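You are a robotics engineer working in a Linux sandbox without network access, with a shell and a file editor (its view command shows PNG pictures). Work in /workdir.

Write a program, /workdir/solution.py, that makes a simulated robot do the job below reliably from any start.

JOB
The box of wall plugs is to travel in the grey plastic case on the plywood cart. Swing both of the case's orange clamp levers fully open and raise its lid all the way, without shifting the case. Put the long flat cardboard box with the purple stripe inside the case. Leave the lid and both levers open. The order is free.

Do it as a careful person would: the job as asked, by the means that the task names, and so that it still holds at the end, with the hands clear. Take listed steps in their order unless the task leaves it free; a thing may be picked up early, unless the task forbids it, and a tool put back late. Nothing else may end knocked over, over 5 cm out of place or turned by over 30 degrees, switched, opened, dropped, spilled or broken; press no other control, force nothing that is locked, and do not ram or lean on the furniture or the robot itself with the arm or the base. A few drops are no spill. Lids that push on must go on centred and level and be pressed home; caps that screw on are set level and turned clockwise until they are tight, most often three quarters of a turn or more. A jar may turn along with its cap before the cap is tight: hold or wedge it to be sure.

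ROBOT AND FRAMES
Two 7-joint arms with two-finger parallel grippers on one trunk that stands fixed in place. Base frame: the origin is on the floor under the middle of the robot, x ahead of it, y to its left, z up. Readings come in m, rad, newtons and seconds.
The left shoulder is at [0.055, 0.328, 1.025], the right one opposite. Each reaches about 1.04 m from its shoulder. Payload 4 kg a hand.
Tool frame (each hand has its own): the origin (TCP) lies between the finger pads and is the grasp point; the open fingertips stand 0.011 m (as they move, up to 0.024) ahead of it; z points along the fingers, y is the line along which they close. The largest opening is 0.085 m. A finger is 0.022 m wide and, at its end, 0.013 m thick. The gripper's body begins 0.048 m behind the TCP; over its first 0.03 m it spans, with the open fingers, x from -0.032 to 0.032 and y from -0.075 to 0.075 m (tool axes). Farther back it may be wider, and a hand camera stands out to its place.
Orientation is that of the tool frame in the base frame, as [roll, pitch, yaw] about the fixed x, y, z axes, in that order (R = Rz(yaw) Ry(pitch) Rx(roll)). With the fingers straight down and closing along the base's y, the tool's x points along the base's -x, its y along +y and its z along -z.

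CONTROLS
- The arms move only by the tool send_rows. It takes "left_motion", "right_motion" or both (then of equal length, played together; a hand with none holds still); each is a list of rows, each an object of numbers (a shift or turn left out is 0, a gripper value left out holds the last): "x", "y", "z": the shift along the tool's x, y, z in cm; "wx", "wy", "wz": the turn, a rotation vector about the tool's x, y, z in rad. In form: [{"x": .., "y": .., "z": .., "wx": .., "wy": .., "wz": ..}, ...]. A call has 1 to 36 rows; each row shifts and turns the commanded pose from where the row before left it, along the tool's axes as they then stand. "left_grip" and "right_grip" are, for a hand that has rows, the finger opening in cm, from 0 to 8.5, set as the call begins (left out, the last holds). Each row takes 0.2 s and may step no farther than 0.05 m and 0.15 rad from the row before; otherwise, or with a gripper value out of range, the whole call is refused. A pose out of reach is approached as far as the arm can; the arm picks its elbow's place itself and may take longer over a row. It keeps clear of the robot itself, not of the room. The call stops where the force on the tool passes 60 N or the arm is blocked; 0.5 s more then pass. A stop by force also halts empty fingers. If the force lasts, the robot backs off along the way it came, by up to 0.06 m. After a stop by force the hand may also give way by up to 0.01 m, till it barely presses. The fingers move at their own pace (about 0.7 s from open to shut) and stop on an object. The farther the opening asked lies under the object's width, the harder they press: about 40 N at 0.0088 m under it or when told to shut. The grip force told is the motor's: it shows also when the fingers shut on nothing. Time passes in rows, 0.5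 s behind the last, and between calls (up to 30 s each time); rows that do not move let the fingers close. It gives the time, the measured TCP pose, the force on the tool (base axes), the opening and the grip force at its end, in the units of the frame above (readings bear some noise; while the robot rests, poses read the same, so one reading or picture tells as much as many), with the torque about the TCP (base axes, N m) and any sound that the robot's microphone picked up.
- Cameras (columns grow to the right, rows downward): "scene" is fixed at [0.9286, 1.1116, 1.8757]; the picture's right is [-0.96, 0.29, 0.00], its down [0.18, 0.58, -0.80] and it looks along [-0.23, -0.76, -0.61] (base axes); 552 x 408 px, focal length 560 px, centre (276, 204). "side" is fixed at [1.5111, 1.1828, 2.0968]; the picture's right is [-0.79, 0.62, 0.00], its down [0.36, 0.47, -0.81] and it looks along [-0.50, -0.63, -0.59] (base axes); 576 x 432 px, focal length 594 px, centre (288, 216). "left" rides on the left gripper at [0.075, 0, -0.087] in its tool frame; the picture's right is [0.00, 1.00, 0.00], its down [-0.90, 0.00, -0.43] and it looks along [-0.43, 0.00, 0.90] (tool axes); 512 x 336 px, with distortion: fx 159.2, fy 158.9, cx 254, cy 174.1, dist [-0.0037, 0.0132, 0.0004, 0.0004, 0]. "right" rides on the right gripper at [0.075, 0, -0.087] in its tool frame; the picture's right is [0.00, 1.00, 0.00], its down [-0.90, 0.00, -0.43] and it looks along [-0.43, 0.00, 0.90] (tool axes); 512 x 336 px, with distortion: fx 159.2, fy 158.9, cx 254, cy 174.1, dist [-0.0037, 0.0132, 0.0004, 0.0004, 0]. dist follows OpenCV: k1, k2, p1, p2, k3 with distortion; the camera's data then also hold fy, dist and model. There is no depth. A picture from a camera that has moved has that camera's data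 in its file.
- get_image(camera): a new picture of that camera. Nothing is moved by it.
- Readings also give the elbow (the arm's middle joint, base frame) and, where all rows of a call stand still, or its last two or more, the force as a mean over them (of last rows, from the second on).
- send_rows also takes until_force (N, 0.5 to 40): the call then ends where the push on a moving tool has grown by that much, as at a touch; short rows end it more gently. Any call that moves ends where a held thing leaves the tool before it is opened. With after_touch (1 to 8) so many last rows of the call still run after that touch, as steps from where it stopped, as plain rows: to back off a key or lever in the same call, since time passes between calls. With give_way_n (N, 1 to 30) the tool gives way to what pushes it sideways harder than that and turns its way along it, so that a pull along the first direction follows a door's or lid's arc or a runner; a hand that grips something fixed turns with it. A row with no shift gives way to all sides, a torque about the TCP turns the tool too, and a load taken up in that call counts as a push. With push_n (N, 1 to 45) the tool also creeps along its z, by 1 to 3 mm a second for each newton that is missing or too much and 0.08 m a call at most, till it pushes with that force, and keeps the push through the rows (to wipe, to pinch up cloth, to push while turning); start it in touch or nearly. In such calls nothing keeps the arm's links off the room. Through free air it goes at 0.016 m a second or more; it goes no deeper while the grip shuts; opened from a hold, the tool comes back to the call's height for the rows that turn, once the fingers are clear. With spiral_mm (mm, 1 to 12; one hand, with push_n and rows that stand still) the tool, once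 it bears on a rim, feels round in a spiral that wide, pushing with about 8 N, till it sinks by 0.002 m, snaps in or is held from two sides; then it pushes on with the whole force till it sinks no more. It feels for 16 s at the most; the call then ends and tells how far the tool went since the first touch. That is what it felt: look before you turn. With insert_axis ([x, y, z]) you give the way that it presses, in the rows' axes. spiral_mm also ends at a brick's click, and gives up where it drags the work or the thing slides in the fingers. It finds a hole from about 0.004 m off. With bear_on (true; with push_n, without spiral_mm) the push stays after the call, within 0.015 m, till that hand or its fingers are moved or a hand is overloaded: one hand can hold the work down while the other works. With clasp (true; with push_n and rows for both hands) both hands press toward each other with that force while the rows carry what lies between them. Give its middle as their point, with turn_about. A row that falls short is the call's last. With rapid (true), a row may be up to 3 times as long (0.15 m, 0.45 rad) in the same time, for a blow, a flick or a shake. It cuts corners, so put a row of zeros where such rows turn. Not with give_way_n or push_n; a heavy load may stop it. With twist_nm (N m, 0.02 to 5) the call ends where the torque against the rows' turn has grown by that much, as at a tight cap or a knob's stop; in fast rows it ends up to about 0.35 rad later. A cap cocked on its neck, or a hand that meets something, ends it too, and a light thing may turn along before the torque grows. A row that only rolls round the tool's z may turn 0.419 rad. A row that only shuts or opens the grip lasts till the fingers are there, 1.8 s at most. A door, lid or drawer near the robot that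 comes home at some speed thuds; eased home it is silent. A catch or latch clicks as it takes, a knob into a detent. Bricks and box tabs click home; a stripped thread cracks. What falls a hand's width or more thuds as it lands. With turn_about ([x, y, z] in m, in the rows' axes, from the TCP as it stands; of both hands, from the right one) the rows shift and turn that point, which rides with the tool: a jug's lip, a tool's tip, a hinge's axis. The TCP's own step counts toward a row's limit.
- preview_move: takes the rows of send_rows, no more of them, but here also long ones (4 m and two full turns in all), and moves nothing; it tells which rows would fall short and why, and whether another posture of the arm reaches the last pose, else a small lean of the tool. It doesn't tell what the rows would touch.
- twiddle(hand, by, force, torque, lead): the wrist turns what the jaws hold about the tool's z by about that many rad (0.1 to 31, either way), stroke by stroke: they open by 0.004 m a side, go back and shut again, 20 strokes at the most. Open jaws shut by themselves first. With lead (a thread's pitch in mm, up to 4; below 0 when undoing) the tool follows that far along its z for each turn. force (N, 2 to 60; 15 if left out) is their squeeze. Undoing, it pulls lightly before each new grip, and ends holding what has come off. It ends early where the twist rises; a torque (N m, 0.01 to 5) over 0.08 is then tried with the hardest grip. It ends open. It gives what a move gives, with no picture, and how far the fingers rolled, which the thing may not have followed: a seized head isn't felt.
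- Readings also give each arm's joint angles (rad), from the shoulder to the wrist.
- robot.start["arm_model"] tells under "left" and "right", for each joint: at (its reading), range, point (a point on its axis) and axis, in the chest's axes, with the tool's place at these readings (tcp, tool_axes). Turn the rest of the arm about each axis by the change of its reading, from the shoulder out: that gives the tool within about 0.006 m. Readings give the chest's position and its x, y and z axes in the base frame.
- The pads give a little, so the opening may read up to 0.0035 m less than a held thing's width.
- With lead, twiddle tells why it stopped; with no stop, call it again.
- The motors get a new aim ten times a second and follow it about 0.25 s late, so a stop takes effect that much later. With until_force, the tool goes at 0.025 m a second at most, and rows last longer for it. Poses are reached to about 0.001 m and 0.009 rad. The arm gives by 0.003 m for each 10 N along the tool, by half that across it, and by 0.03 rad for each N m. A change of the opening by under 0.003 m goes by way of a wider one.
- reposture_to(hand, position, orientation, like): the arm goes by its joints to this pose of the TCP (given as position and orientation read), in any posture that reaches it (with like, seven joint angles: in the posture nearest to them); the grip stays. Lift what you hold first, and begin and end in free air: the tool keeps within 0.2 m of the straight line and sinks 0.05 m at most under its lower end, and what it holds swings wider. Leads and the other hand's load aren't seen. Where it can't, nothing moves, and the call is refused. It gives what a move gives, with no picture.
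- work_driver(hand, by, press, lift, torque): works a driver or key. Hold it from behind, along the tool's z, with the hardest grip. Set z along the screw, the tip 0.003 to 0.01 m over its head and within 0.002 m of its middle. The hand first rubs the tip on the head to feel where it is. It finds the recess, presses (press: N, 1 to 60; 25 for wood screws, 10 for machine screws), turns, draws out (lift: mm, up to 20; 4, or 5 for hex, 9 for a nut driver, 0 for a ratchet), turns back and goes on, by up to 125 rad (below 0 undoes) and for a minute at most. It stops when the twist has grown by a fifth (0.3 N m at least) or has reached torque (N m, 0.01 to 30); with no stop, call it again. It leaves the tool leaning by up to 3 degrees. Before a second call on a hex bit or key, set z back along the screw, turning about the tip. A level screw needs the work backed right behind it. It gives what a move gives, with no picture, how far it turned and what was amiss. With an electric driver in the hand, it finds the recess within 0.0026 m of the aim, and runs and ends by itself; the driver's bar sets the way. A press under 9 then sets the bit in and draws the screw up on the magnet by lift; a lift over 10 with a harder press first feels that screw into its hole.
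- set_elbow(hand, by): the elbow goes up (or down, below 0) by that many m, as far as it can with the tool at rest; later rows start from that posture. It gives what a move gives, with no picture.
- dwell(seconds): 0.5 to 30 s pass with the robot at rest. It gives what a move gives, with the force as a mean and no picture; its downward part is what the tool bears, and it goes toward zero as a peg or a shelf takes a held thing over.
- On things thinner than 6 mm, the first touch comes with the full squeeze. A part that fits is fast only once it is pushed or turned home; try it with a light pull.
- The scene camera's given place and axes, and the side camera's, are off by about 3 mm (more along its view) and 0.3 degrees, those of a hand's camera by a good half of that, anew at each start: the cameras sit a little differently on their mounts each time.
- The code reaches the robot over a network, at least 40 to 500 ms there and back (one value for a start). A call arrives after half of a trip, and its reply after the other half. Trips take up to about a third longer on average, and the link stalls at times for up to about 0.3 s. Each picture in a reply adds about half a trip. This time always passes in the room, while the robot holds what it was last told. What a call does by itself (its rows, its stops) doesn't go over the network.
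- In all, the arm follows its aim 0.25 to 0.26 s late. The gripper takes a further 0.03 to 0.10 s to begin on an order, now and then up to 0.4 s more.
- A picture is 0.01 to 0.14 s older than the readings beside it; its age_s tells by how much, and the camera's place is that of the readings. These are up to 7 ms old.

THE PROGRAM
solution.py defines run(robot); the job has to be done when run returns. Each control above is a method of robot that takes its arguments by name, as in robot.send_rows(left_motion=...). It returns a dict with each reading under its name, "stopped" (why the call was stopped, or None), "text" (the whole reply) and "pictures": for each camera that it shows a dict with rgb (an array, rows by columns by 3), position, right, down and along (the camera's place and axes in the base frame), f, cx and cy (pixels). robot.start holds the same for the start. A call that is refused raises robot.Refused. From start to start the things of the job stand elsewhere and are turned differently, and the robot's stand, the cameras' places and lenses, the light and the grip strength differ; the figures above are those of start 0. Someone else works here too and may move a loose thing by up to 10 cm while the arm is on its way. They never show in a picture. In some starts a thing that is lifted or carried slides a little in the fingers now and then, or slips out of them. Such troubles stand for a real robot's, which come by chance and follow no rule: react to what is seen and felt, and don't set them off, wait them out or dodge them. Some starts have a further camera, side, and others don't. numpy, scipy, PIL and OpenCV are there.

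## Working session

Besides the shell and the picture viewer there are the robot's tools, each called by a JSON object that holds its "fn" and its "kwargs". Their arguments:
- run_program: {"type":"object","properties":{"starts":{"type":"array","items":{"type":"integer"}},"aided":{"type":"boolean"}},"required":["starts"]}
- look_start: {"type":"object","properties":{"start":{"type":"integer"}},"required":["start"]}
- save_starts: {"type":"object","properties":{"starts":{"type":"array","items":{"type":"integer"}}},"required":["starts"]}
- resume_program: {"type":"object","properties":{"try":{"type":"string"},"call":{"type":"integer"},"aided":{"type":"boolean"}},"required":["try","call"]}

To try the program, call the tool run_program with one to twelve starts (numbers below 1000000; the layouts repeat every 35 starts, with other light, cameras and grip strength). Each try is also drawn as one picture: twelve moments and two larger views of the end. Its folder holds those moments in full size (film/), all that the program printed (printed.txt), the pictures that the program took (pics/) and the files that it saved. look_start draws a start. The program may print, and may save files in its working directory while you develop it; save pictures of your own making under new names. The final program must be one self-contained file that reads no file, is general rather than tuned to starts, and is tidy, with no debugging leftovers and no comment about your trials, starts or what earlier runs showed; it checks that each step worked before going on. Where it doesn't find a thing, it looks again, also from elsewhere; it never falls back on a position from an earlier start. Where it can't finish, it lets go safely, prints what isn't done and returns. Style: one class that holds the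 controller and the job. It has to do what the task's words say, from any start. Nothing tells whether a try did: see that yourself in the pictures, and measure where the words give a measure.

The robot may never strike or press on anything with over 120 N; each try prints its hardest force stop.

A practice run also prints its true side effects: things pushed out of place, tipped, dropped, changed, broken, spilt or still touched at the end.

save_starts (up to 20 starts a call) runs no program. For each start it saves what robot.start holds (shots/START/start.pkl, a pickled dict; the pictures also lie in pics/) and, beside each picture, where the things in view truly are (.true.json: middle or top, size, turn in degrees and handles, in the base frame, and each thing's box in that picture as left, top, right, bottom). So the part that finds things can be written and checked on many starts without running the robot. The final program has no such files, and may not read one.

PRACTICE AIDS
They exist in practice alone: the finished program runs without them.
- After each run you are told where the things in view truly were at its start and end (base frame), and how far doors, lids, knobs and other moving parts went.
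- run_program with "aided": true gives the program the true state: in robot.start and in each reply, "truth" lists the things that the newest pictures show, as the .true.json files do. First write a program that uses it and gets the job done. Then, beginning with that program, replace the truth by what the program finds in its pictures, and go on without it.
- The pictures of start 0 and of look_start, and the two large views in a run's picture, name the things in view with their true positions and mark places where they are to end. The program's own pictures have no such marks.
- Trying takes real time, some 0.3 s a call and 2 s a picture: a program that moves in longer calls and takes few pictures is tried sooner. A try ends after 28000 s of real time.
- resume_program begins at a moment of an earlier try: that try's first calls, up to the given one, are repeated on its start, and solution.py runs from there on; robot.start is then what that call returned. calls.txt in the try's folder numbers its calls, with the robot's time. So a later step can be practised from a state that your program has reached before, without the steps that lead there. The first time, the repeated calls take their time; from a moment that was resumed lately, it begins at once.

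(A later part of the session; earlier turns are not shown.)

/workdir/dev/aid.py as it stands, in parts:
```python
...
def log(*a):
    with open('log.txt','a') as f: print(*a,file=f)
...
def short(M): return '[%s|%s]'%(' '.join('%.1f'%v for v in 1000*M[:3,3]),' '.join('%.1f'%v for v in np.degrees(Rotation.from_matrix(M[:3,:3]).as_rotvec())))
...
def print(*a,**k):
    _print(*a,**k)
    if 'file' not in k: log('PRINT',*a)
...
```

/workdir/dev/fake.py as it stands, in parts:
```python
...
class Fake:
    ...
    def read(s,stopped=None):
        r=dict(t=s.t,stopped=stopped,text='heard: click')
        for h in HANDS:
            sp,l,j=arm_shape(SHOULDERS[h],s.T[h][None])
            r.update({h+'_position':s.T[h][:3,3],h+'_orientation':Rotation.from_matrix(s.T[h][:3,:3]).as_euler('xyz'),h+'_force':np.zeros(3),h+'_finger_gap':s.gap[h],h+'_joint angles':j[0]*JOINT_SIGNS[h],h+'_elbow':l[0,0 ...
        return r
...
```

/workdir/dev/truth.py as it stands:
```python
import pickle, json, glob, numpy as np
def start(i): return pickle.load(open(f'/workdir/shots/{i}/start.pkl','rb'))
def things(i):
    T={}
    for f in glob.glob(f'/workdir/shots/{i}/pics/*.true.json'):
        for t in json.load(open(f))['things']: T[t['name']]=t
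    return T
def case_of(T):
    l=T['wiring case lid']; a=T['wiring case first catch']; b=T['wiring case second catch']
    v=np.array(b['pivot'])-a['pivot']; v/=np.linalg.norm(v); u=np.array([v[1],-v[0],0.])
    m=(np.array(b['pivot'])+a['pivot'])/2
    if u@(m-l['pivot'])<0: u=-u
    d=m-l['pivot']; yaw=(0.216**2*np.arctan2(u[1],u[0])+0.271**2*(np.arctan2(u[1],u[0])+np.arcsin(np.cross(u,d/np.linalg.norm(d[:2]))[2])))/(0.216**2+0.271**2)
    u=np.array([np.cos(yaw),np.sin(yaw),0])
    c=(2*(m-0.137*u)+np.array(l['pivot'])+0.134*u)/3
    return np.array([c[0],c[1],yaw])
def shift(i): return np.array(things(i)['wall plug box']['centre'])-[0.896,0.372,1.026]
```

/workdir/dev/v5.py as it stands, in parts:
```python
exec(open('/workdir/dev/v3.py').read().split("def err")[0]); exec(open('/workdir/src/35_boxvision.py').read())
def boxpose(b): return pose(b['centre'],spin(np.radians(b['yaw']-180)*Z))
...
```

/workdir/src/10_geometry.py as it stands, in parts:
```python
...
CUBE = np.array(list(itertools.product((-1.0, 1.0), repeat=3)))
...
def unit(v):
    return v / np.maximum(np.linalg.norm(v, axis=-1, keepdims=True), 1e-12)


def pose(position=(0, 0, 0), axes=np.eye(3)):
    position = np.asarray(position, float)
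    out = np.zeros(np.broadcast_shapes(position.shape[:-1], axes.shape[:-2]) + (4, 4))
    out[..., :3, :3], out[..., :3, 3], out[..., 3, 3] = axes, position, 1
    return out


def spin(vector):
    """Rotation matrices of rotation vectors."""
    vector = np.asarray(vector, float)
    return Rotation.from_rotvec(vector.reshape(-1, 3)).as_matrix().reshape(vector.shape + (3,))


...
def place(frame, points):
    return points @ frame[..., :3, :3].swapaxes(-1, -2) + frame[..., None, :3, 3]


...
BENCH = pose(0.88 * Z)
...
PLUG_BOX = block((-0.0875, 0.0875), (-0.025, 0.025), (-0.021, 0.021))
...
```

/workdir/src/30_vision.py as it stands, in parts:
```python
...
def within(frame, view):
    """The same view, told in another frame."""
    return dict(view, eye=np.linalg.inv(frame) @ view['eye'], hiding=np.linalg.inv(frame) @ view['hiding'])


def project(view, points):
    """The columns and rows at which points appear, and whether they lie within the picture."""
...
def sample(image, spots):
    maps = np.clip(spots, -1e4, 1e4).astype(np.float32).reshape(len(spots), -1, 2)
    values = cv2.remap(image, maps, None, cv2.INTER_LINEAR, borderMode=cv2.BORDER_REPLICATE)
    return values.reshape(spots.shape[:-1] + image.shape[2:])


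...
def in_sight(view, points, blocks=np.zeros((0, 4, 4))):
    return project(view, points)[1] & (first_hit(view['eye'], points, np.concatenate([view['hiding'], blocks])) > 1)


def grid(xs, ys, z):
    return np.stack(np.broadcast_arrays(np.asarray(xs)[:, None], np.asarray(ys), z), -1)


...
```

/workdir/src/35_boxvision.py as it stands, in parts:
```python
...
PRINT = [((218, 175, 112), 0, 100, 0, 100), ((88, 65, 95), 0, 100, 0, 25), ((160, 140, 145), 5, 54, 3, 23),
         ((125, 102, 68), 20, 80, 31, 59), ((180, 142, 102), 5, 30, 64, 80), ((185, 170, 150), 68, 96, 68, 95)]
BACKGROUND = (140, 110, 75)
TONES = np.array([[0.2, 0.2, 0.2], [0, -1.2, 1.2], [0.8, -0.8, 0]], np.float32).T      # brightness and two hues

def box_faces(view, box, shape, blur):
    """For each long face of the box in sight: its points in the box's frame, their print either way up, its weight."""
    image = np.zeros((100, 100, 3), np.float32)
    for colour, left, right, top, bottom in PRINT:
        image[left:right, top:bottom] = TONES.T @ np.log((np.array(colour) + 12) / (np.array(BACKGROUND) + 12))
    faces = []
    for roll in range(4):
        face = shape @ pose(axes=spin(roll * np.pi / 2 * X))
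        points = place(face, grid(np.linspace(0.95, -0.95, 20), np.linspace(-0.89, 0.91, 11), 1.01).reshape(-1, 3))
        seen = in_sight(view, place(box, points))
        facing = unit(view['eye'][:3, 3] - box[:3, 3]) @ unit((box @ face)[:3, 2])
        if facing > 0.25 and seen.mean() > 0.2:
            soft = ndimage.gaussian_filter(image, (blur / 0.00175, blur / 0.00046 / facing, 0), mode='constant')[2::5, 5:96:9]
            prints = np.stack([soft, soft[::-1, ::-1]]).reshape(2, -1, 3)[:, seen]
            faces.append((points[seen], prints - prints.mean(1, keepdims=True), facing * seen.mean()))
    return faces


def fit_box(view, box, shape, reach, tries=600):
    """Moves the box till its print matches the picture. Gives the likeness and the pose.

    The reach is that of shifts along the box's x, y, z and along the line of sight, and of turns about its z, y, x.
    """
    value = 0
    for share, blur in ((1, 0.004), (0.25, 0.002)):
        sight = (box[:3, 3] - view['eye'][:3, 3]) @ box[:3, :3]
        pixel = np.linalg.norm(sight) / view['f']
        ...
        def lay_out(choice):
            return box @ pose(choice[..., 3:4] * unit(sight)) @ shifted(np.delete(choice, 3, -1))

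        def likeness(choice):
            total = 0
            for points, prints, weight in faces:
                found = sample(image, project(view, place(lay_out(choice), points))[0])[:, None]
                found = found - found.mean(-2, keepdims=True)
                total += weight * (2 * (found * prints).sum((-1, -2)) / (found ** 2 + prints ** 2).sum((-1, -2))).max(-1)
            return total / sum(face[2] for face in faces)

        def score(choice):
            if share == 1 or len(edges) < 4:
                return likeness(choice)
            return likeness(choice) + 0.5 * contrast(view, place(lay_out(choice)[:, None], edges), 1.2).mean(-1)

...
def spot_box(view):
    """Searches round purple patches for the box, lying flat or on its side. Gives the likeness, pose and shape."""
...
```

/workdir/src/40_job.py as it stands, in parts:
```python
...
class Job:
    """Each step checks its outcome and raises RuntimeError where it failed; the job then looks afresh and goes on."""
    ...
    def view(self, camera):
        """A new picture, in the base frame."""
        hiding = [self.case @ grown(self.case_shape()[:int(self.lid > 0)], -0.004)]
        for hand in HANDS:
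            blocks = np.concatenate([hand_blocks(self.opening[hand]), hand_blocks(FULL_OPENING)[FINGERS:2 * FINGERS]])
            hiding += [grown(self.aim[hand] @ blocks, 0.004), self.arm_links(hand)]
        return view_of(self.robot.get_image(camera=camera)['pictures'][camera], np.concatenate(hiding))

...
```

```bash
cd /workdir && cut -c1-210 runs/018_start3/log.txt | sed -e 's/\[0.896, 0.372, 1.026\] 175.0 0//' | grep -v plan_way
```

```text
  pic 1 scene scout<survey<_run_code
    > spot_case 0.80 2.8s
    > plan_look -0.5 0.2s
  4.7 r go<look<measure_case 3 [-389   70  370] F [ 0.2 -0.2  0. ] g85 el158 sp-29 [0.0, 0.0, -0.0] C[1.5 0.4 -180.0] 
 10.4 r reposture<go<look 0 [-233   48  466] F [-0.2 -0.1 -0.1] g85 el5 sp72 [0.0, 0.0, -0.0] C[1.5 0.4 -180.0] 
 16.5 r go<look<measure_case 22 [-140  -49  357] F [-0.1 -0.5 -0.9] g85 el10 sp53 [0.0, 0.0, -0.0] C[1.5 0.4 -180.0] 
  pic 2 right look<measure_case<survey
    > plan_look -0.3 0.2s
 22.2 r go<look<measure_case 19 [-145  -21  395] F [0.8 0.3 0.6] g85 el23 sp36 [0.0, 0.0, -0.0] C[1.5 0.4 -180.0] 
 26.7 r go<look<measure_case 19 [-123    7  372] F [0.6 0.1 0.2] g85 el42 sp48 [0.0, 0.0, -0.0] C[1.5 0.4 -180.0] 
  pic 3 right look<measure_case<survey
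    > fit_edges 0.56 [1.2 0.6 -1.6|0.0 0.0 0.0] 0.4s
    > fit_edges 0.59 [4.2 -0.7 1.3|0.0 0.0 -0.3] 0.3s
    > lever_angle None 0.2s
    > lever_angle None 0.2s
    > lever_angle 0.0 0.3s
    > lever_angle 0.0 0.2s
    > plan_drag 0.1 0.6s
    > plan_drag 0.0 0.5s
 36.2 r go<drag_lever<open_lever 25 [ 142 -108  148] F [0.4 0.4 1. ] g0 el35 sp83 [0.0, 0.0, -0.0] C[1.1 -0.3 0.1] 
  pic 4 right check_case<drag_lever<open_lever
    > fit_edges 0.55 [0.8 -2.2 -0.3|0.0 0.0 0.5] 0.3s
 38.5 r drag_lever<open_lever<open_case 6 [ 142 -107  134] F [0.1 0.2 1.7] g0 el37 sp91 [0.0, 0.0, -0.0] C[1.1 -0.3 0.1]  stopped in row 6 (right hand): the force on the tool change
 41.1 r drag_lever<open_lever<open_case 10 [ 177 -107  120] F [ 2.2 -1.9  3.6] g0 el39 sp110 [41.3, 0.0, -0.0] C[1.1 -0.3 0.1] 
 42.3 r drag_lever<open_lever<open_case 3 [ 175 -106  136] F [ 0.3 -0.3  0.3] g0 el40 sp102 [41.3, 0.0, -0.0] C[1.1 -0.3 0.1] 
    > plan_push -0.4 0.8s
    > plan_push -1.2 0.8s
 50.3 r rest<go<push_lever 24 [298  23 451] F [-0.5 -0.8 -0.3] g0 el50 sp166 [41.3, 0.0, -0.0] C[1.1 -0.3 0.1] 
 51.6 l go<push_lever<open_lever 3 [ -83 -548  369] F [-0.2  0.6 -0.2] g0 el138 sp-28 [41.3, 0.0, -0.0] C[1.1 -0.3 0.1] 
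 65.2 l reposture<go<push_lever 0 [ -47 -349  501] F [ 0.4 -0.4  0.3] g0 el3 sp104 [41.3, 0.0, -0.0] C[1.1 -0.3 0.1] 
 72.4 l go<push_lever<open_lever 27 [ 146 -107  137] F [ 0.6  0.4 -0.5] g0 el14 sp35 [41.3, 0.0, -0.0] C[1.1 -0.3 0.1] 
 73.8 l push_lever<open_lever<open_case 4 [ 146 -108  122] F [-0.   0.4 -0.3] g0 el18 sp40 [41.3, 0.0, -0.0] C[1.1 -0.3 0.1] 
 76.2 l push_lever<open_lever<open_case 9 [ 173 -108  100] F [0.3 0.6 0.2] g0 el16 sp54 [79.9, 0.0, -0.0] C[1.1 -0.3 0.1]  heard: click
 77.4 l push_lever<open_lever<open_case 3 [ 163 -108  126] F [ 0.1 -0.2 -0.3] g0 el15 sp43 [79.9, 0.0, -0.0] C[1.1 -0.3 0.1] 
    > plan_drag 0.1 0.6s
    > plan_drag 0.1 0.6s
 85.4 l go<drag_lever<open_lever 25 [128  95 145] F [ 0.1 -0.5  0.4] g0 el16 sp31 [79.9, 0.0, -0.0] C[1.1 -0.3 0.1] 
  pic 5 left check_case<drag_lever<open_lever
    > fit_edges 0.00 [0.0 0.0 0.0|0.0 0.0 0.0] 0.0s
  pic 6 scene check_case<drag_lever<open_lever
    > fit_edges 0.61 [6.7 2.3 4.8|0.0 0.0 0.1] 0.3s
 88.0 l drag_lever<open_lever<open_case 6 [127  95 132] F [-0.4  0.1  0.5] g0 el18 sp35 [79.9, 0.2, -0.0] C[1.1 -0.3 0.1]  stopped in row 6 (left hand): the force on the tool change
 90.6 l drag_lever<open_lever<open_case 10 [165  94 118] F [ 1.3 -0.6  1.9] g0 el22 sp47 [79.9, 46.6, -0.0] C[1.1 -0.3 0.1] 
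 91.8 l drag_lever<open_lever<open_case 3 [165  94 134] F [-1.1 -0.1 -0.7] g0 el19 sp42 [79.9, 49.2, -0.0] C[1.1 -0.3 0.1] 
    > plan_push -1.4 1.0s
    > plan_push -0.6 0.8s
100.8 l rest<go<push_lever 28 [-175 -453  450] F [0.6 0.2 0.2] g0 el13 sp169 [79.9, 49.2, -0.0] C[1.1 -0.3 0.1] 
107.9 r go<push_lever<open_lever 27 [146 100 134] F [ 0.3  0.4 -0.1] g0 el41 sp31 [79.9, 49.2, -0.0] C[1.1 -0.3 0.1] 
109.3 r push_lever<open_lever<open_case 4 [147  99 119] F [-0.5 -0.1  0.2] g0 el43 sp38 [79.9, 49.2, -0.0] C[1.1 -0.3 0.1] 
111.7 r push_lever<open_lever<open_case 9 [179  97 100] F [0.1 0.  0.1] g0 el59 sp72 [79.9, 79.9, -0.0] C[1.1 -0.3 0.1]  heard: click
113.0 r push_lever<open_lever<open_case 3 [169 100 128] F [ 0.8 -0.8 -0.4] g0 el51 sp53 [79.9, 79.9, -0.0] C[1.1 -0.3 0.1] 
    > plan_hook -2.6 1.4s
    > plan_hook -2.4 1.2s
121.5 r go<raise_lid<open_case 22 [233 -14 374] F [0.8 0.4 0.6] g75 el13 sp120 [79.9, 79.9, -0.0] C[1.1 -0.3 0.1] 
126.4 r go<raise_lid<open_case 21 [139 -21 116] F [ 0.4 -0.8 -0.8] g75 el52 sp137 [79.9, 79.9, -0.0] C[1.1 -0.3 0.1] 
  pic 7 right check_case<raise_lid<open_case
    > fit_edges 0.53 [6.3 -4.4 4.9|0.0 0.0 -0.7] 0.3s
128.4 r raise_lid<open_case<_run_code 5 [119 -22 118] F [-0.1  0.4 -0.3] g75 el55 sp149 [79.9, 79.9, -0.0] C[1.1 -0.3 0.1] 
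130.3 r raise_lid<open_case<_run_code 6 [121 -21 142] F [ 3.   0.5 -2.2] g76 el49 sp150 [79.9, 79.9, 3.4] C[1.1 -0.3 0.1] 
136.9 r raise_lid<open_case<_run_code 30 [-191  -19  410] F [ 1.2  0.6 -0.2] g75 el55 sp60 [80.0, 80.0, 102.8] C[1.1 -0.3 0.1] 
139.9 r raise_lid<open_case<_run_code 21 [-202  -19  409] F [0.7 0.4 0.8] g75 el53 sp51 [80.0, 80.0, 105.0] C[1.1 -0.3 0.1]  stopped in row 12 (right hand): the force on the tool ch
142.3 r raise_lid<open_case<_run_code 7 [-186  -18  452] F [ 0.  -0.1  0.3] g75 el54 sp41 [80.0, 80.0, 105.0] C[1.1 -0.3 0.1] 
    > plan_look -0.6 0.2s
    > plan_look -0.2 0.2s
148.7 r go<look<look_inside 22 [109 -35 272] F [ 0.2 -0.2  0. ] g75 el50 sp120 [80.0, 80.0, 105.0] C[1.1 -0.3 0.1] 
  pic 8 right look<look_inside<stow_box
    > fit_edges 0.62 [2.2 -3.4 -7.0|0.0 0.0 0.3] 0.4s
    > case_contents 9 0.3s
  pic 9 scene scout<find_box<stow_box
    > spot_box 0.89 [901.3 373.3 1017.3|0.0 0.0 175.4] flat 7.5s
    > plan_look 0.4 0.2s
    > plan_look -0.6 0.2s
163.4 r rest<go<look 22 [297  21 450] F [-1.3 -0.4  0.5] g75 el58 sp168 [80.0, 80.0, 105.0] C[1.1 -0.3 0.1] 
169.7 l go<look<find_box 23 [-387 -267  280] F [-0.2  0.1 -0.1] g0 el16 sp43 [80.0, 80.0, 105.0] C[1.1 -0.3 0.1] 
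  pic 10 left look<find_box<stow_box
    > spot_box 0.96 [897.1 373.1 1026.4|0.0 0.0 175.1] flat 4.1s
    > plan_offer -1.4 (-47,45) 0.4s
    > plan_offer -130.7 (-52,34) 0.4s
    > plan_grasp -1.1 (-22,56) 2.0s
183.2 l go<pick_up<stow_box 24 [-441 -248  246] F [-0.8  0.1  0.4] g85 el3 sp25 [80.0, 80.0, 105.0] C[1.1 -0.3 0.1] 
  pic 11 left pick_up<stow_box<_run_code
    > fit_box 0.94 [-0.7 -2.2 0.4|0.0 0.0 -0.0] 0.9s
189.1 l pick_up<stow_box<_run_code 21 [-463 -219  157] F [-0.5  0.2  0.1] g85 el2 sp33 [80.0, 80.0, 105.0] C[1.1 -0.3 0.1] 
190.6 l grip<close_on_box<pick_up 1 [-463 -219  158] F [-0.5 -0.2 -0.8] g49 el3 sp33 [80.0, 80.0, 105.0] C[1.1 -0.3 0.1] [0.896, 0.37, 1.027] 175.0 0
193.2 l pick_up<stow_box<_run_code 10 [-441 -246  248] F [ 0.1 -0.3 -0.3] g49 el2 sp23 [80.0, 80.0, 105.0] C[1.1 -0.3 0.1] [0.861, 0.375, 1.118] 175.0 0 inhand [0 0 0]
    > plan_place -0.2 0.9s
PRINT Trying again: there is no clear way for the left hand.
    > plan_place -0.2 0.8s
203.9 l go<set_down<stow_box 34 [ 27 -80 147] F [-0.2 -0.1  0.1] g49 el4 sp80 [80.0, 80.0, 102.3] C[0.2 14.1 -3.1] [0.646, -0.066, 1.016] -166.0 0 inhand [-1  1 -1]
211.1 l set_down<stow_box<_run_code 34 [ -1 -61  36] F [0.  0.  0.1] g49 el10 sp98 [80.0, 80.0, 102.4] C[0.2 14.1 -3.1] [0.679, -0.06, 0.906] -166.0 0 inhand [-1  0 -1] stopped in row 33 (left hand): the force 
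212.1 l grip<set_down<stow_box 1 [ -1 -62  37] F [-0.8 -0.3 -0.4] g66 el14 sp99 [80.0, 80.0, 102.4] C[0.2 14.1 -3.1] [0.679, -0.06, 0.906] -166.0 0
214.5 l set_down<stow_box<_run_code 8 [ 29 -82 146] F [ 0.2  1.1 -0.5] g66 el7 sp82 [80.0, 80.0, 102.4] C[0.2 14.1 -3.1] [0.679, -0.06, 0.906] -166.0 0
    > plan_look -0.4 0.2s
    > plan_look -0.3 0.2s
221.3 l go<look<look_inside 25 [  42 -164  295] F [0.6 0.2 0. ] g66 el21 sp67 [80.0, 80.0, 102.4] C[0.2 14.1 -3.1] [0.679, -0.06, 0.906] -166.0 0
  pic 12 left look<look_inside<stow_box
    > fit_edges 0.49 [-1.6 13.2 -10.1|0.0 0.0 -2.5] 0.3s
    > fit_box 0.96 [-0.2 -1.3 -2.2|-0.0 0.0 0.4] 0.7s
228.2 l rest<_run_code<_run_module_as_main 23 [-175 -453  450] F [ 0.2  0.1 -0.7] g66 el2 sp167 [80.0, 80.0, 102.4] C[0.2 14.1 -3.1] [0.679, -0.06, 0.906] -166.0 0
PRINT done True 105.0 [80.0, 80.0]
```

```bash
cd /workdir && grep plan_way runs/018_start3/log.txt | awk '{printf "%s ",$4}'; echo; grep plan_way runs/018_start22/log.txt | awk '{printf "%s ",$4}'; echo; cut -c1-200 runs/018_start22/log.txt | sed -e 's/\[0.86, 0.407, 1.026\] 175.0 0//' | grep -v -e plan_way -e plan_look | tail -n +8 | sed -e 's/<[a-z_]*<[a-z_]* / /'
```

```text
40 40 40 40 28 39 40 18 38 40 40 40 40 0 1 40 40 
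40 40 40 34 40 40 40 39 39 40 40 40 30 40 40 39 40 37 35 39 40 
 25.9 r go 19 [ 44 147 350] F [0.5 0.  0.5] g85 el25 sp55 [0.0, 0.0, -0.0] C[-1.3 -2.5 179.0] 
  pic 3 right look<measure_case<survey
    > fit_edges 0.54 [2.2 2.2 -0.2|0.0 0.0 -1.0] 0.4s
    > fit_edges 0.57 [-2.5 -3.8 2.6|0.0 0.0 -1.0] 0.3s
    > lever_angle None 0.2s
    > lever_angle None 0.2s
    > lever_angle 2.0 0.2s
    > lever_angle 2.0 0.2s
    > plan_drag 0.1 0.4s
    > plan_drag 0.2 0.5s
 34.5 r go 24 [ 129 -114  147] F [-1.3  0.5 -0.1] g0 el68 sp43 [0.0, 0.0, -0.0] C[0.6 1.3 0.0] 
  pic 4 right check_case<drag_lever<open_lever
    > fit_edges 0.00 [0.0 0.0 0.0|0.0 0.0 0.0] 0.0s
  pic 5 scene check_case<drag_lever<open_lever
    > fit_edges 0.63 [1.7 -0.8 -1.3|0.0 0.0 0.4] 0.4s
 37.1 r drag_lever 6 [ 129 -113  131] F [ 0.2 -0.5  0.6] g0 el69 sp47 [0.0, 0.0, -0.0] C[0.6 1.3 0.0]  stopped in row 6 (right hand): the force on the 
 39.7 r drag_lever 10 [ 162 -114  119] F [3.1 0.5 2.6] g0 el60 sp39 [39.7, 0.0, -0.0] C[0.6 1.3 0.0] 
 41.1 r drag_lever 3 [ 161 -114  132] F [ 1.4  0.2 -1.3] g0 el61 sp35 [39.3, 0.0, -0.0] C[0.6 1.3 0.0] 
    > plan_push -9.0 1.1s
    > plan_push -0.3 0.9s
 49.2 r go 23 [ 147 -108  136] F [-0.1  0.1  1. ] g0 el50 sp37 [39.3, 0.0, -0.0] C[0.6 1.3 0.0] 
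 50.5 r push_lever 4 [ 147 -108  122] F [ 0.5 -0.5 -0.8] g0 el50 sp43 [39.3, 0.0, -0.0] C[0.6 1.3 0.0] 
 53.0 r push_lever 9 [ 174 -110   99] F [-0.1 -0.1  0.3] g0 el46 sp39 [79.9, 0.0, -0.0] C[0.6 1.3 0.0]  heard: click
 54.2 r push_lever 3 [ 163 -110  126] F [ 0.2  0.8 -0.6] g0 el46 sp35 [79.9, 0.0, -0.0] C[0.6 1.3 0.0] 
    > plan_drag -2.3 0.5s
    > plan_drag -0.1 0.4s
 62.2 r go 27 [129  92 146] F [ 0.8  0.3 -0.1] g0 el11 sp30 [79.9, 0.0, -0.0] C[0.6 1.3 0.0] 
  pic 6 right check_case<drag_lever<open_lever
    > fit_edges 0.00 [0.0 0.0 0.0|0.0 0.0 0.0] 0.0s
  pic 7 scene check_case<drag_lever<open_lever
    > fit_edges 0.63 [5.5 -5.5 5.6|0.0 0.0 0.4] 0.3s
 64.6 r drag_lever 6 [129  94 131] F [-0.5 -0.8  0.9] g0 el17 sp33 [79.9, 0.0, -0.0] C[0.6 1.3 0.0]  stopped in row 6 (right hand): the force on the to
 67.2 r drag_lever 10 [165  93 118] F [ 1.2 -0.3  1.8] g0 el9 sp21 [80.0, 43.3, -0.0] C[0.6 1.3 0.0] 
 68.2 r drag_lever 2 [164  93 132] F [ 0.1  0.1 -0.2] g0 el10 sp18 [80.0, 42.6, -0.0] C[0.6 1.3 0.0] 
    > plan_push -40.7 1.0s
    > plan_push -8.8 1.1s
    > plan_push -70.0 0.9s
    > plan_push -1.1 0.9s
 79.0 r go 25 [ 97  21 178] F [ 0.6 -0.8  0.2] g0 el14 sp40 [80.0, 42.6, -0.0] C[0.6 1.3 0.0] 
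  pic 8 right look<see_lever<open_lever
    > lever_angle 38.0 0.1s
    > plan_hook -48.3 1.8s
    > plan_hook -2.8 1.8s
 89.8 r go 26 [146 -29 116] F [-0.1 -0.5 -0.2] g76 el28 sp25 [80.0, 42.6, -0.0] C[0.6 1.3 0.0] 
  pic 9 right check_case<raise_lid<open_case
    > fit_edges 0.59 [5.2 -6.1 6.6|0.0 0.0 -1.6] 0.2s
 91.6 r raise_lid 4 [126 -29 117] F [ 0.6 -0.2  0.4] g76 el36 sp40 [80.0, 42.6, -0.0] C[0.6 1.3 0.0] 
 93.3 r raise_lid 6 [128 -29 140] F [ 0.9 -1.5 -2.4] g76 el31 sp40 [80.0, 42.6, 3.1] C[0.6 1.3 0.0] 
100.0 r raise_lid 30 [-203  -26  403] F [0.  0.6 0.6] g76 el1 sp79 [80.0, 42.6, 102.6] C[0.6 1.3 0.0] 
103.3 r raise_lid 21 [-215  -26  400] F [0.9 0.1 0. ] g76 el3 sp82 [80.0, 42.6, 105.0] C[0.6 1.3 0.0]  stopped in row 14 (right hand): the force on the 
105.3 r raise_lid 7 [-197  -25  445] F [ 0.8  0.2 -1. ] g76 el3 sp44 [80.0, 42.6, 105.0] C[0.6 1.3 0.0] 
    > plan_push -70.6 0.8s
    > plan_push -1.1 0.7s
112.9 r go 24 [145  95 133] F [0.7 0.3 0.4] g0 el19 sp17 [80.0, 42.6, 105.0] C[0.6 1.3 0.0] 
114.3 r push_lever 4 [144  95 118] F [-0.5 -0.1  0.2] g0 el20 sp20 [80.0, 42.6, 105.0] C[0.6 1.3 0.0] 
116.5 r push_lever 8 [171  90  96] F [-0.2  0.1  0.3] g0 el14 sp17 [80.0, 79.9, 105.0] C[0.6 1.3 0.0]  heard: click
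117.7 r push_lever 3 [159  92 123] F [ 0.2 -0.5 -0.7] g0 el10 sp15 [80.0, 79.9, 105.0] C[0.6 1.3 0.0] 
125.6 r go 31 [ -74 -114  266] F [-0.  -0.1  0.6] g0 el10 sp39 [80.0, 79.9, 105.0] C[0.6 1.3 0.0] 
  pic 10 right look<look_inside<stow_box
    > fit_edges 0.63 [-1.3 6.7 -6.0|0.0 0.0 0.3] 0.3s
    > case_contents 12 0.3s
  pic 11 scene scout<find_box<stow_box
    > spot_box 0.89 [864.8 442.0 1003.6|0.0 0.0 176.4] flat 6.9s
140.3 r rest 25 [  10 -431  451] F [-0.3 -0.4  0.3] g0 el24 sp165 [80.0, 79.9, 105.0] C[0.6 1.3 0.0] 
141.5 l go 3 [-542  -30  370] F [ 0.3 -0.2  0. ] g85 el157 sp-29 [80.0, 79.9, 105.0] C[0.6 1.3 0.0] 
150.7 l reposture 0 [-455   69  451] F [-0.2 -1.3  0.1] g85 el5 sp168 [80.0, 79.9, 105.0] C[0.6 1.3 0.0] 
157.1 l go 25 [-320  279  272] F [-0.1  0.3  0.4] g85 el5 sp45 [80.0, 79.9, 105.0] C[0.6 1.3 0.0] 
  pic 12 left look<find_box<stow_box
    > spot_box 0.94 [863.4 407.0 1023.9|0.0 0.0 174.8] flat 4.2s
    > plan_offer -1.5 (-49,45) 0.3s
    > plan_offer -137.6 (-52,34) 0.4s
    > plan_grasp -7.0 (33,50) 2.3s
    > plan_grasp -0.5 (-51,64) 2.1s
172.2 l go 22 [-300  306  243] F [-0.  -0.6  0.2] g85 el20 sp125 [80.0, 79.9, 105.0] C[0.6 1.3 0.0] 
  pic 13 left pick_up<stow_box<_run_code
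    > fit_box 0.95 [-1.6 -1.2 -0.1|0.0 0.0 0.4] 0.8s
178.0 l pick_up 21 [-273  324  153] F [ 0.5 -0.8  0.4] g85 el27 sp139 [80.0, 79.9, 105.0] C[0.6 1.3 0.0] 
179.7 l grip 1 [-273  324  154] F [0.6 0.2 1.2] g52 el24 sp138 [80.0, 79.9, 105.0] C[0.6 1.3 0.0] [0.862, 0.406, 1.027] 175.0 1
182.3 l pick_up 10 [-301  302  245] F [ 0.6 -0.2  0. ] g51 el23 sp126 [80.0, 79.9, 105.0] C[0.6 1.3 0.0] [0.826, 0.409, 1.117] 175.0 1 inhand [1 0 3]
    > plan_place -20.8 0.9s
    > plan_grasp -0.5 (-51,64) 2.0s
    > plan_meeting -1.5 0.7s
193.1 l go 28 [ -31 -222  310] F [-0.5  0.5 -0.3] g49 el52 sp44 [80.0, 79.9, 105.0] C[0.6 1.3 0.0] [0.622, -0.202, 1.174] 91.0 19 inhand [ 0  0 -4]
199.1 r go 23 [  51 -342  379] F [-0.6 -0.1 -0.1] g85 el23 sp52 [80.0, 79.9, 105.0] C[0.6 1.3 0.0] [0.622, -0.201, 1.173] 91.0 19 inhand [-1  0 -5]
  pic 14 right hand_over<stow_box<_run_code
    > fit_box 0.86 [3.7 -4.5 -17.9|0.1 -10.1 0.7] 0.9s
PRINT Trying again: the box has slid in the fingers.
    > plan_place -8.9 1.0s
    > plan_grasp -1.0 (-51,60) 2.0s
    > plan_meeting -1.3 0.7s
209.6 r rest 22 [  11 -430  451] F [-1.  -0.8  0.7] g85 el20 sp164 [80.0, 79.9, 105.0] C[0.6 1.3 0.0] [0.622, -0.201, 1.174] 91.0 19 inhand [-2  5 14]
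215.4 l go 22 [-11 -95 331] F [-0.3 -0.7 -1.5] g49 el41 sp55 [80.0, 79.9, 105.0] C[0.6 1.3 0.0] [0.737, -0.12, 1.194] 104.0 35 inhand [-1  5 13]
221.6 r go 24 [  78 -211  378] F [ 0.2  0.6 -0.5] g85 el14 sp37 [80.0, 79.9, 105.0] C[0.6 1.3 0.0] [0.737, -0.12, 1.194] 104.0 35 inhand [-1  5 13]
  pic 15 right hand_over<stow_box<_run_code
    > fit_box 0.84 [0.7 1.5 -4.5|0.0 -2.0 -0.3] 0.7s
227.0 r hand_over 20 [  76 -149  311] F [-0.1 -0.2  0.1] g85 el16 sp52 [80.0, 79.9, 105.0] C[0.6 1.3 0.0] [0.737, -0.12, 1.194] 104.0 35 inhand [-1  3 18]
228.8 r grip 1 [  76 -150  311] F [1.8 1.1 2.3] g46 el17 sp53 [80.0, 79.9, 105.0] C[0.6 1.3 0.0] [0.736, -0.12, 1.193] 103.0 35 inhand [-2  3 17]
230.0 l grip 1 [-11 -95 332] F [ 0.   0.1 -0.4] g85 el41 sp55 [80.0, 79.9, 105.0] C[0.6 1.3 0.0] [0.735, -0.12, 1.192] 104.0 35 inhand [-3  0 17]
232.0 l hand_over 7 [-78 -93 390] F [ 0.5 -0.1 -0.8] g85 el43 sp67 [80.0, 79.9, 105.0] C[0.6 1.3 0.0] [0.735, -0.12, 1.192] 104.0 35 inhand [-3  0 17]
    > plan_place -0.5 0.7s
238.8 l rest 25 [-446   60  452] F [0.4 0.6 0.4] g85 el23 sp166 [80.0, 79.9, 105.0] C[0.6 1.3 0.0] [0.735, -0.12, 1.192] 104.0 35 inhand [-3  0 17]
245.0 r go 23 [-41 -67 146] F [ 0.1 -0.3 -0.5] g47 el34 sp64 [80.0, 79.9, 105.0] C[0.6 1.3 0.0] [0.74, 0.017, 1.03] 64.0 11 inhand [-5  0 14]
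251.9 r set_down 33 [-49 -41  37] F [-0.4 -0.3 -0.5] g47 el35 sp81 [80.0, 79.9, 105.0] C[0.6 1.3 0.0] [0.753, 0.044, 0.914] 64.0 3 inhand [-7  0  7] stopped in row 32 (right hand): 
253.3 r grip 1 [-49 -40  37] F [-0.5  0.1 -0.3] g66 el35 sp81 [80.0, 79.9, 105.0] C[0.6 1.3 0.0] [0.753, 0.044, 0.906] 64.0 0
255.6 r set_down 8 [-39 -65 146] F [ 0.1 -0.2 -0.1] g66 el29 sp60 [80.0, 79.9, 105.0] C[0.6 1.3 0.0] [0.753, 0.044, 0.906] 64.0 0
261.7 r go 23 [ -25 -165  311] F [-0.8  0.5 -0.3] g67 el40 sp45 [80.0, 79.9, 105.0] C[0.6 1.3 0.0] [0.753, 0.044, 0.906] 64.0 0
  pic 16 right look<look_inside<stow_box
    > fit_edges 0.67 [-4.6 0.8 -6.2|0.0 0.0 -0.0] 0.3s
    > fit_box 0.96 [-11.1 -1.5 -9.3|0.0 -0.0 0.1] 0.8s
268.6 r rest 22 [  11 -429  452] F [-0.5  0.2  0. ] g67 el56 sp166 [80.0, 79.9, 105.0] C[0.6 1.3 0.0] [0.753, 0.044, 0.906] 64.0 0
PRINT done True 105.0 [80.0, 80.0]
```

```bash
cd /workdir && cat > dev/lib.py <<'E'
import os; os.environ['OMP_NUM_THREADS']='1'; os.environ['OPENBLAS_NUM_THREADS']='1'
import glob
for f in sorted(glob.glob('/workdir/src/[0-9]*.py')): exec(compile(open(f).read(),f,'exec'))
exec(open('/workdir/dev/common.py').read())
exec('def true_case'+open('/workdir/dev/aid.py').read().split('def true_case')[1].split('class Spy')[0])
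class Stub:
    def __init__(s,d): s.d=d
    def get_image(s,camera): return dict(pictures={camera:s.d['pic']})
def load(f):
    d=pickle.load(open(f,'rb')); j=Job.__new__(Job); j.__dict__.update(d['job']); j.readings=d['readings']; j.robot=Stub(d)
    return d,j,j.view(d['camera'])
def draw(im,v,blk,col,sc):
    P=place(blk,CUBE)
    for a in range(8):
        for b in(1,2,4):
            if not a&b:
                q=(project(v,np.linspace(P[a],P[a|b],8))[0]+.5)*sc-.5; cv2.polylines(im,[np.round(q*8).astype(np.int32)],False,col,1,cv2.LINE_AA,3)
def big(d,sc): return cv2.resize(d['pic']['rgb'][...,::-1],None,fx=sc,fy=sc,interpolation=cv2.INTER_CUBIC)
E
cat > dev/v9.py <<'E'
exec(open('/workdir/dev/lib.py').read())
ims=[]
for f in('p14_right','p15_right'):
    d,j,v=load(f'runs/018_start22/{f}.pkl'); box=j.aim['left']@np.linalg.inv(j.grasp); im=big(d,3)
    draw(im,v,box@PLUG_BOX,(255,0,0),3)
    q,seen=fit_box(v,box,PLUG_BOX,[0.03, 0.008, 0.015, 0.005, 3, 15]); draw(im,v,seen@PLUG_BOX,(0,0,255),3); print(q,short(np.linalg.inv(box)@seen),d['truth']['wall plug box'])
    ims.append(im[:800,400:1150])
cv2.imwrite('/tmp/m.png',np.hstack(ims))
E
python dev/v9.py
```

```text
0.8591753244400024 [3.7 -4.4 -17.9|0.1 -10.0 0.5] {'name': 'wall plug box', 'centre': [0.622, -0.201, 1.174], 'size': [0.175, 0.05, 0.042], 'yaw': 91.0, 'tilt': 19, 'foot_top_z': [1.137, 1.21]}
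0.8461703062057495 [0.6 1.5 -4.2|0.0 -2.2 -0.3] {'name': 'wall plug box', 'centre': [0.737, -0.12, 1.194], 'size': [0.175, 0.05, 0.042], 'yaw': 104.0, 'tilt': 35, 'foot_top_z': [1.151, 1.237]}
```

View /tmp/m.png

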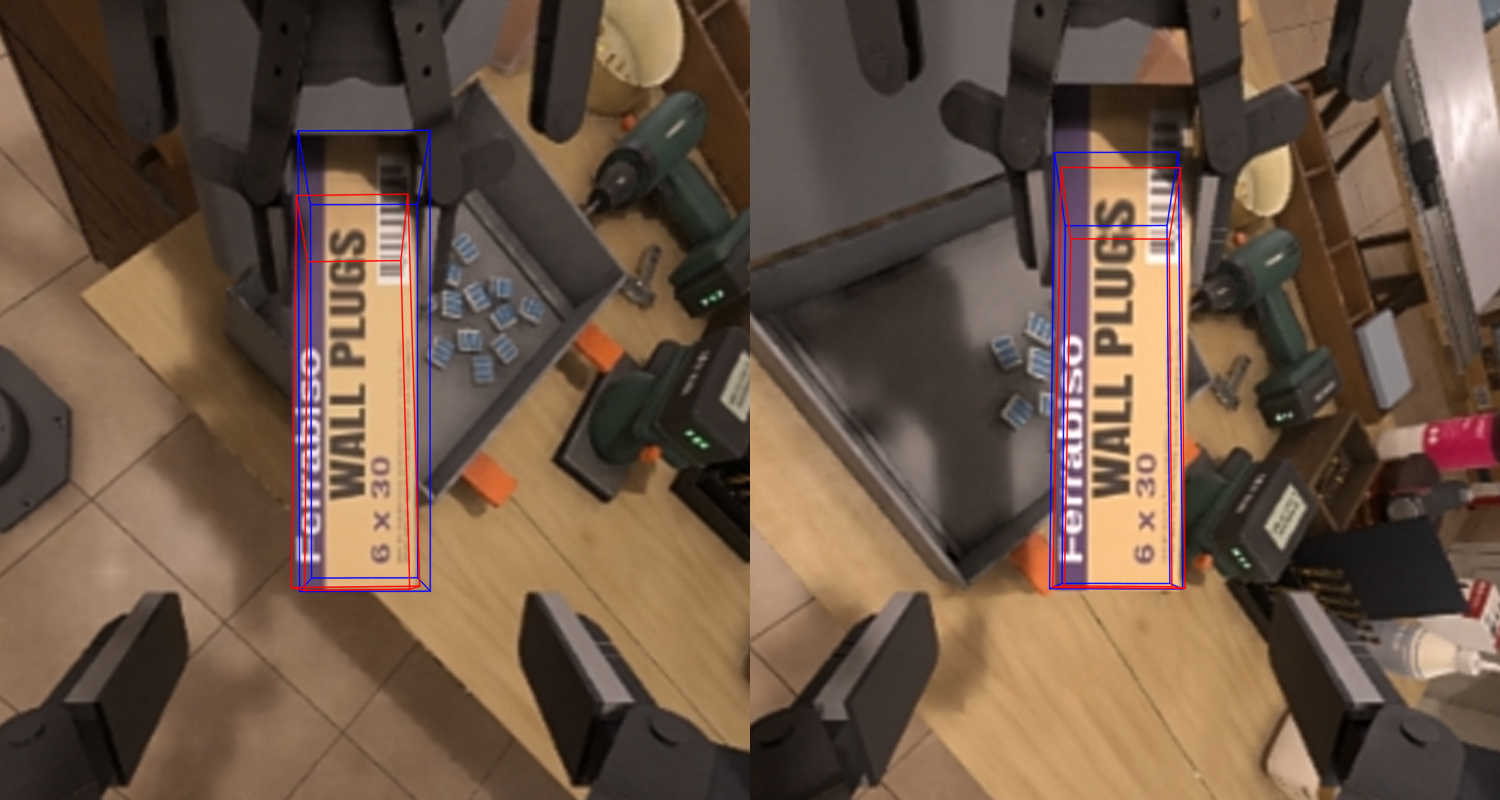

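```bash
cd /workdir && python - <<'E'
s=open('src/35_boxvision.py').read()
a=s.index('def box_faces'); b=s.index('def fit_box')
s=s[:a]+'''def levelled(tones, seen):
    """The tones at a face's points in sight, less the mean of each row across it: a shadow then counts for little."""
    return seen * (tones - (tones * seen).sum(-2, keepdims=True) / np.maximum(seen.sum(-2, keepdims=True), 1))


def box_faces(view, box, shape, blur):
    """For each long face in sight: its points in the box's frame, which are seen, its print either way up, its weight."""
    image = np.zeros((100, 100, 3), np.float32)
    for colour, left, right, top, bottom in PRINT:
        image[left:right, top:bottom] = TONES.T @ np.log((np.array(colour) + 12) / (np.array(BACKGROUND) + 12))
    faces = []
    for roll in range(4):
        face = shape @ pose(axes=spin(roll * np.pi / 2 * X))
        points = place(face, grid(np.linspace(0.95, -0.95, 20), np.linspace(-0.89, 0.91, 11), 1.01))
        seen = in_sight(view, place(box, points))[..., None].astype(np.float32)
        facing = unit(view['eye'][:3, 3] - box[:3, 3]) @ unit((box @ face)[:3, 2])
        if facing > 0.25 and seen.mean() > 0.2:
            soft = ndimage.gaussian_filter(image, (blur / 0.00175, blur / 0.00046 / facing, 0), mode='constant')[2::5, 5:96:9]
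            faces.append((points, seen, levelled(np.stack([soft, soft[::-1, ::-1]]), seen), facing * seen.mean()))
    return faces


'''+s[b:]
a=s.index('            for points, prints, weight in faces:'); b=s.index('        def score(choice):')
s=s[:a]+'''            for points, seen, prints, weight in faces:
                found = levelled(sample(image, project(view, place(lay_out(choice)[:, None], points))[0]), seen)[:, None]
                total += weight * (2 * (found * prints).sum((2, 3, 4)) / (found ** 2 + prints ** 2).sum((2, 3, 4))).max(1)
            return total / sum(face[3] for face in faces)

'''+s[b:]
open('src/35_boxvision.py','w').write(s)
E
python dev/v9.py
cat > dev/v10.py <<'E'
exec(open('/workdir/dev/lib.py').read())
def boxpose(b): return pose(b['centre'],spin(np.radians(b['yaw']-180)*Z))
def berr(M,C):
    E=np.linalg.inv(C)@M; a=(np.degrees(np.arctan2(E[1,0],E[0,0]))+90)%180-90
    return '[%5.1f %5.1f %5.1f %5.1f]'%(*(1000*E[:3,3]),a)
class R:
    def __init__(s,i): s.start=start(i)
    def get_image(s,camera): return s.start
for i in map(int,sys.argv[1:]):
    j=Job(R(i)); out='%2d'%i
    for c in j.fixed_cameras:
        t=time.time(); v,M,sh=spot_box(within(BENCH,j.view(c))); out+=' | %.2f %s %s %.0fs'%(v,berr(BENCH@M,boxpose(things(i)['wall plug box'])),'flat' if sh is PLUG_BOX else 'SIDE',time.time()-t)
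    print(out,flush=True)
E
(python dev/v10.py $(seq 0 2 34) > /tmp/a.txt &  python dev/v10.py $(seq 1 2 34) > /tmp/b.txt; wait); sort -n /tmp/a.txt /tmp/b.txt
```

```text
0.883013129234314 [0.2 -4.4 -14.2|0.0 1.1 0.5] {'name': 'wall plug box', 'centre': [0.622, -0.201, 1.174], 'size': [0.175, 0.05, 0.042], 'yaw': 91.0, 'tilt': 19, 'foot_top_z': [1.137, 1.21]}
0.9299328327178955 [-1.6 1.1 11.3|0.0 16.0 -0.3] {'name': 'wall plug box', 'centre': [0.737, -0.12, 1.194], 'size': [0.175, 0.05, 0.042], 'yaw': 104.0, 'tilt': 35, 'foot_top_z': [1.151, 1.237]}
 0 | 0.93 [  3.8 -12.3  -3.9   0.1] flat 4s | 0.88 [ -8.4  -5.7  -3.1   0.4] flat 4s
 1 | 0.93 [ -0.7  33.5 -25.6  -0.1] flat 4s | 0.89 [-23.8  45.6 -33.3   0.3] flat 4s
 2 | 0.88 [ -8.4  12.7  -9.1  -0.6] flat 4s | 0.96 [  0.2  -0.6  -5.8   0.0] flat 3s
 3 | 0.90 [  6.2   4.4 -11.6   0.3] flat 4s | 0.94 [-18.6  24.8 -21.9   0.3] flat 4s
 4 | 0.93 [ 11.6  21.3 -14.3   1.0] flat 4s | 0.93 [-12.6  16.9 -20.8   0.4] flat 3s
 5 | 0.83 [ -9.3 -16.5 -28.1  -0.8] SIDE 4s | 0.95 [ -7.5   2.0  -3.8   0.4] flat 4s
 6 | 0.71 [-48.8 -99.6 -146.0   0.1] SIDE 4s | 0.91 [  3.5  -2.5   0.1  -0.4] flat 3s
 7 | 0.94 [ -0.6  17.3 -15.9   0.0] flat 3s | 0.94 [ 10.3  -3.7 -18.6  -0.1] flat 2s
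 8 | 0.94 [-18.6   4.9  -8.6   0.2] flat 4s | 0.95 [ -2.9  -1.8  -0.4   0.1] flat 3s
 9 | 0.69 [-62.1 -132.4 -189.1   0.1] flat 4s | 0.94 [ -9.6  25.9 -24.3   0.2] flat 4s
10 | 0.90 [  4.3   0.6   1.4  -0.0] flat 4s | 0.94 [  5.7  -4.8  -2.5   0.1] flat 3s
11 | 0.93 [ -4.1  -6.9  -4.1  -0.1] flat 4s | 0.87 [  0.1  14.6  -4.4  -0.8] flat 3s
12 | 0.94 [-22.7  30.6 -37.4   0.2] flat 4s | 0.95 [-31.4 -12.5 -39.6   0.4] flat 4s
13 | 0.93 [ -4.7   9.6  -8.7   0.5] flat 3s | 0.95 [ -4.9  25.3 -28.2   0.3] flat 4s
14 | 0.88 [ -4.5  20.6 -16.3   0.8] flat 4s | 0.94 [-17.9  33.8 -33.6   0.2] flat 4s
15 | 0.91 [  8.9  11.8  -3.4   0.6] flat 4s | 0.94 [  7.3  30.1 -20.8   0.5] flat 4s
16 | 0.92 [  6.0  -9.0   3.2   0.8] flat 3s | 0.83 [ -2.5  -1.1   3.1   0.3] flat 4s
17 | 0.95 [ -7.3  18.5 -27.0   0.3] flat 4s | 0.88 [  2.4  11.4  -7.8   0.8] flat 3s
18 | 0.92 [  2.4   2.9  -1.7   0.1] flat 4s | 0.93 [-18.4  25.1 -15.2   0.9] flat 3s
19 | 0.92 [ 63.9 -34.2 -94.0  -1.3] flat 3s | 0.89 [-26.4  42.5 -35.1  -0.3] flat 3s
20 | 0.91 [  0.8  -0.8   2.1  -0.5] flat 4s | 0.96 [ -2.8   1.5  -5.1   0.3] flat 3s
21 | 0.93 [ 15.2  34.0 -12.6   0.4] flat 4s | 0.91 [  9.5   8.9  -4.2   0.7] flat 4s
22 | 0.90 [ -2.7   3.4  -3.8   0.6] flat 4s | 0.96 [  1.8   1.6   1.1   0.4] flat 3s
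23 | 0.89 [  4.7  13.0 -12.7  -0.1] flat 4s | 0.92 [  1.2  19.5 -15.2  -0.2] flat 4s
24 | 0.90 [ -2.7  -7.6  -3.9   0.2] flat 4s | 0.85 [ -6.9  -2.3  -8.7   0.1] flat 4s
25 | 0.95 [ -3.7  -3.9 -15.2  -0.4] flat 2s | 0.86 [-16.9  16.0  -9.4   0.4] flat 4s
26 | 0.90 [ -5.0  18.8  -6.7   0.8] flat 4s | 0.95 [ -9.0  12.1 -19.5   0.5] flat 3s
27 | 0.97 [  4.8  -3.4   5.8  -0.1] flat 3s | 0.87 [  2.4   1.6   2.5  -0.2] flat 4s
28 | 0.95 [-10.2  31.4 -24.7   0.6] flat 4s | 0.85 [  2.3  -3.9  -4.8   0.1] flat 4s
29 | 0.95 [ -1.6  30.3 -29.7   0.1] flat 4s | 0.95 [ -7.8  14.8 -23.4   0.1] flat 4s
30 | 0.95 [ -2.5  -5.9 -11.2   0.0] flat 3s | 0.92 [  3.6  -2.7  -0.8   0.6] flat 2s
31 | 0.95 [  6.3  -8.6 -20.5  -0.0] flat 3s | 0.92 [ -6.3  26.3 -23.5  -0.1] flat 3s
32 | 0.89 [  9.5  -1.6  -5.7  -0.0] flat 3s | 0.91 [ -2.8   2.7  -3.5   0.4] flat 4s
33 | 0.77 [ 21.3 -36.2 -100.8  -2.1] flat 3s | 0.95 [ -3.6  -5.4  -7.1   0.3] flat 2s
34 | 0.92 [  1.7  -1.2   3.8  -0.4] flat 3s | 0.93 [ -1.3  -5.5  -1.4  -0.1] flat 3s
```

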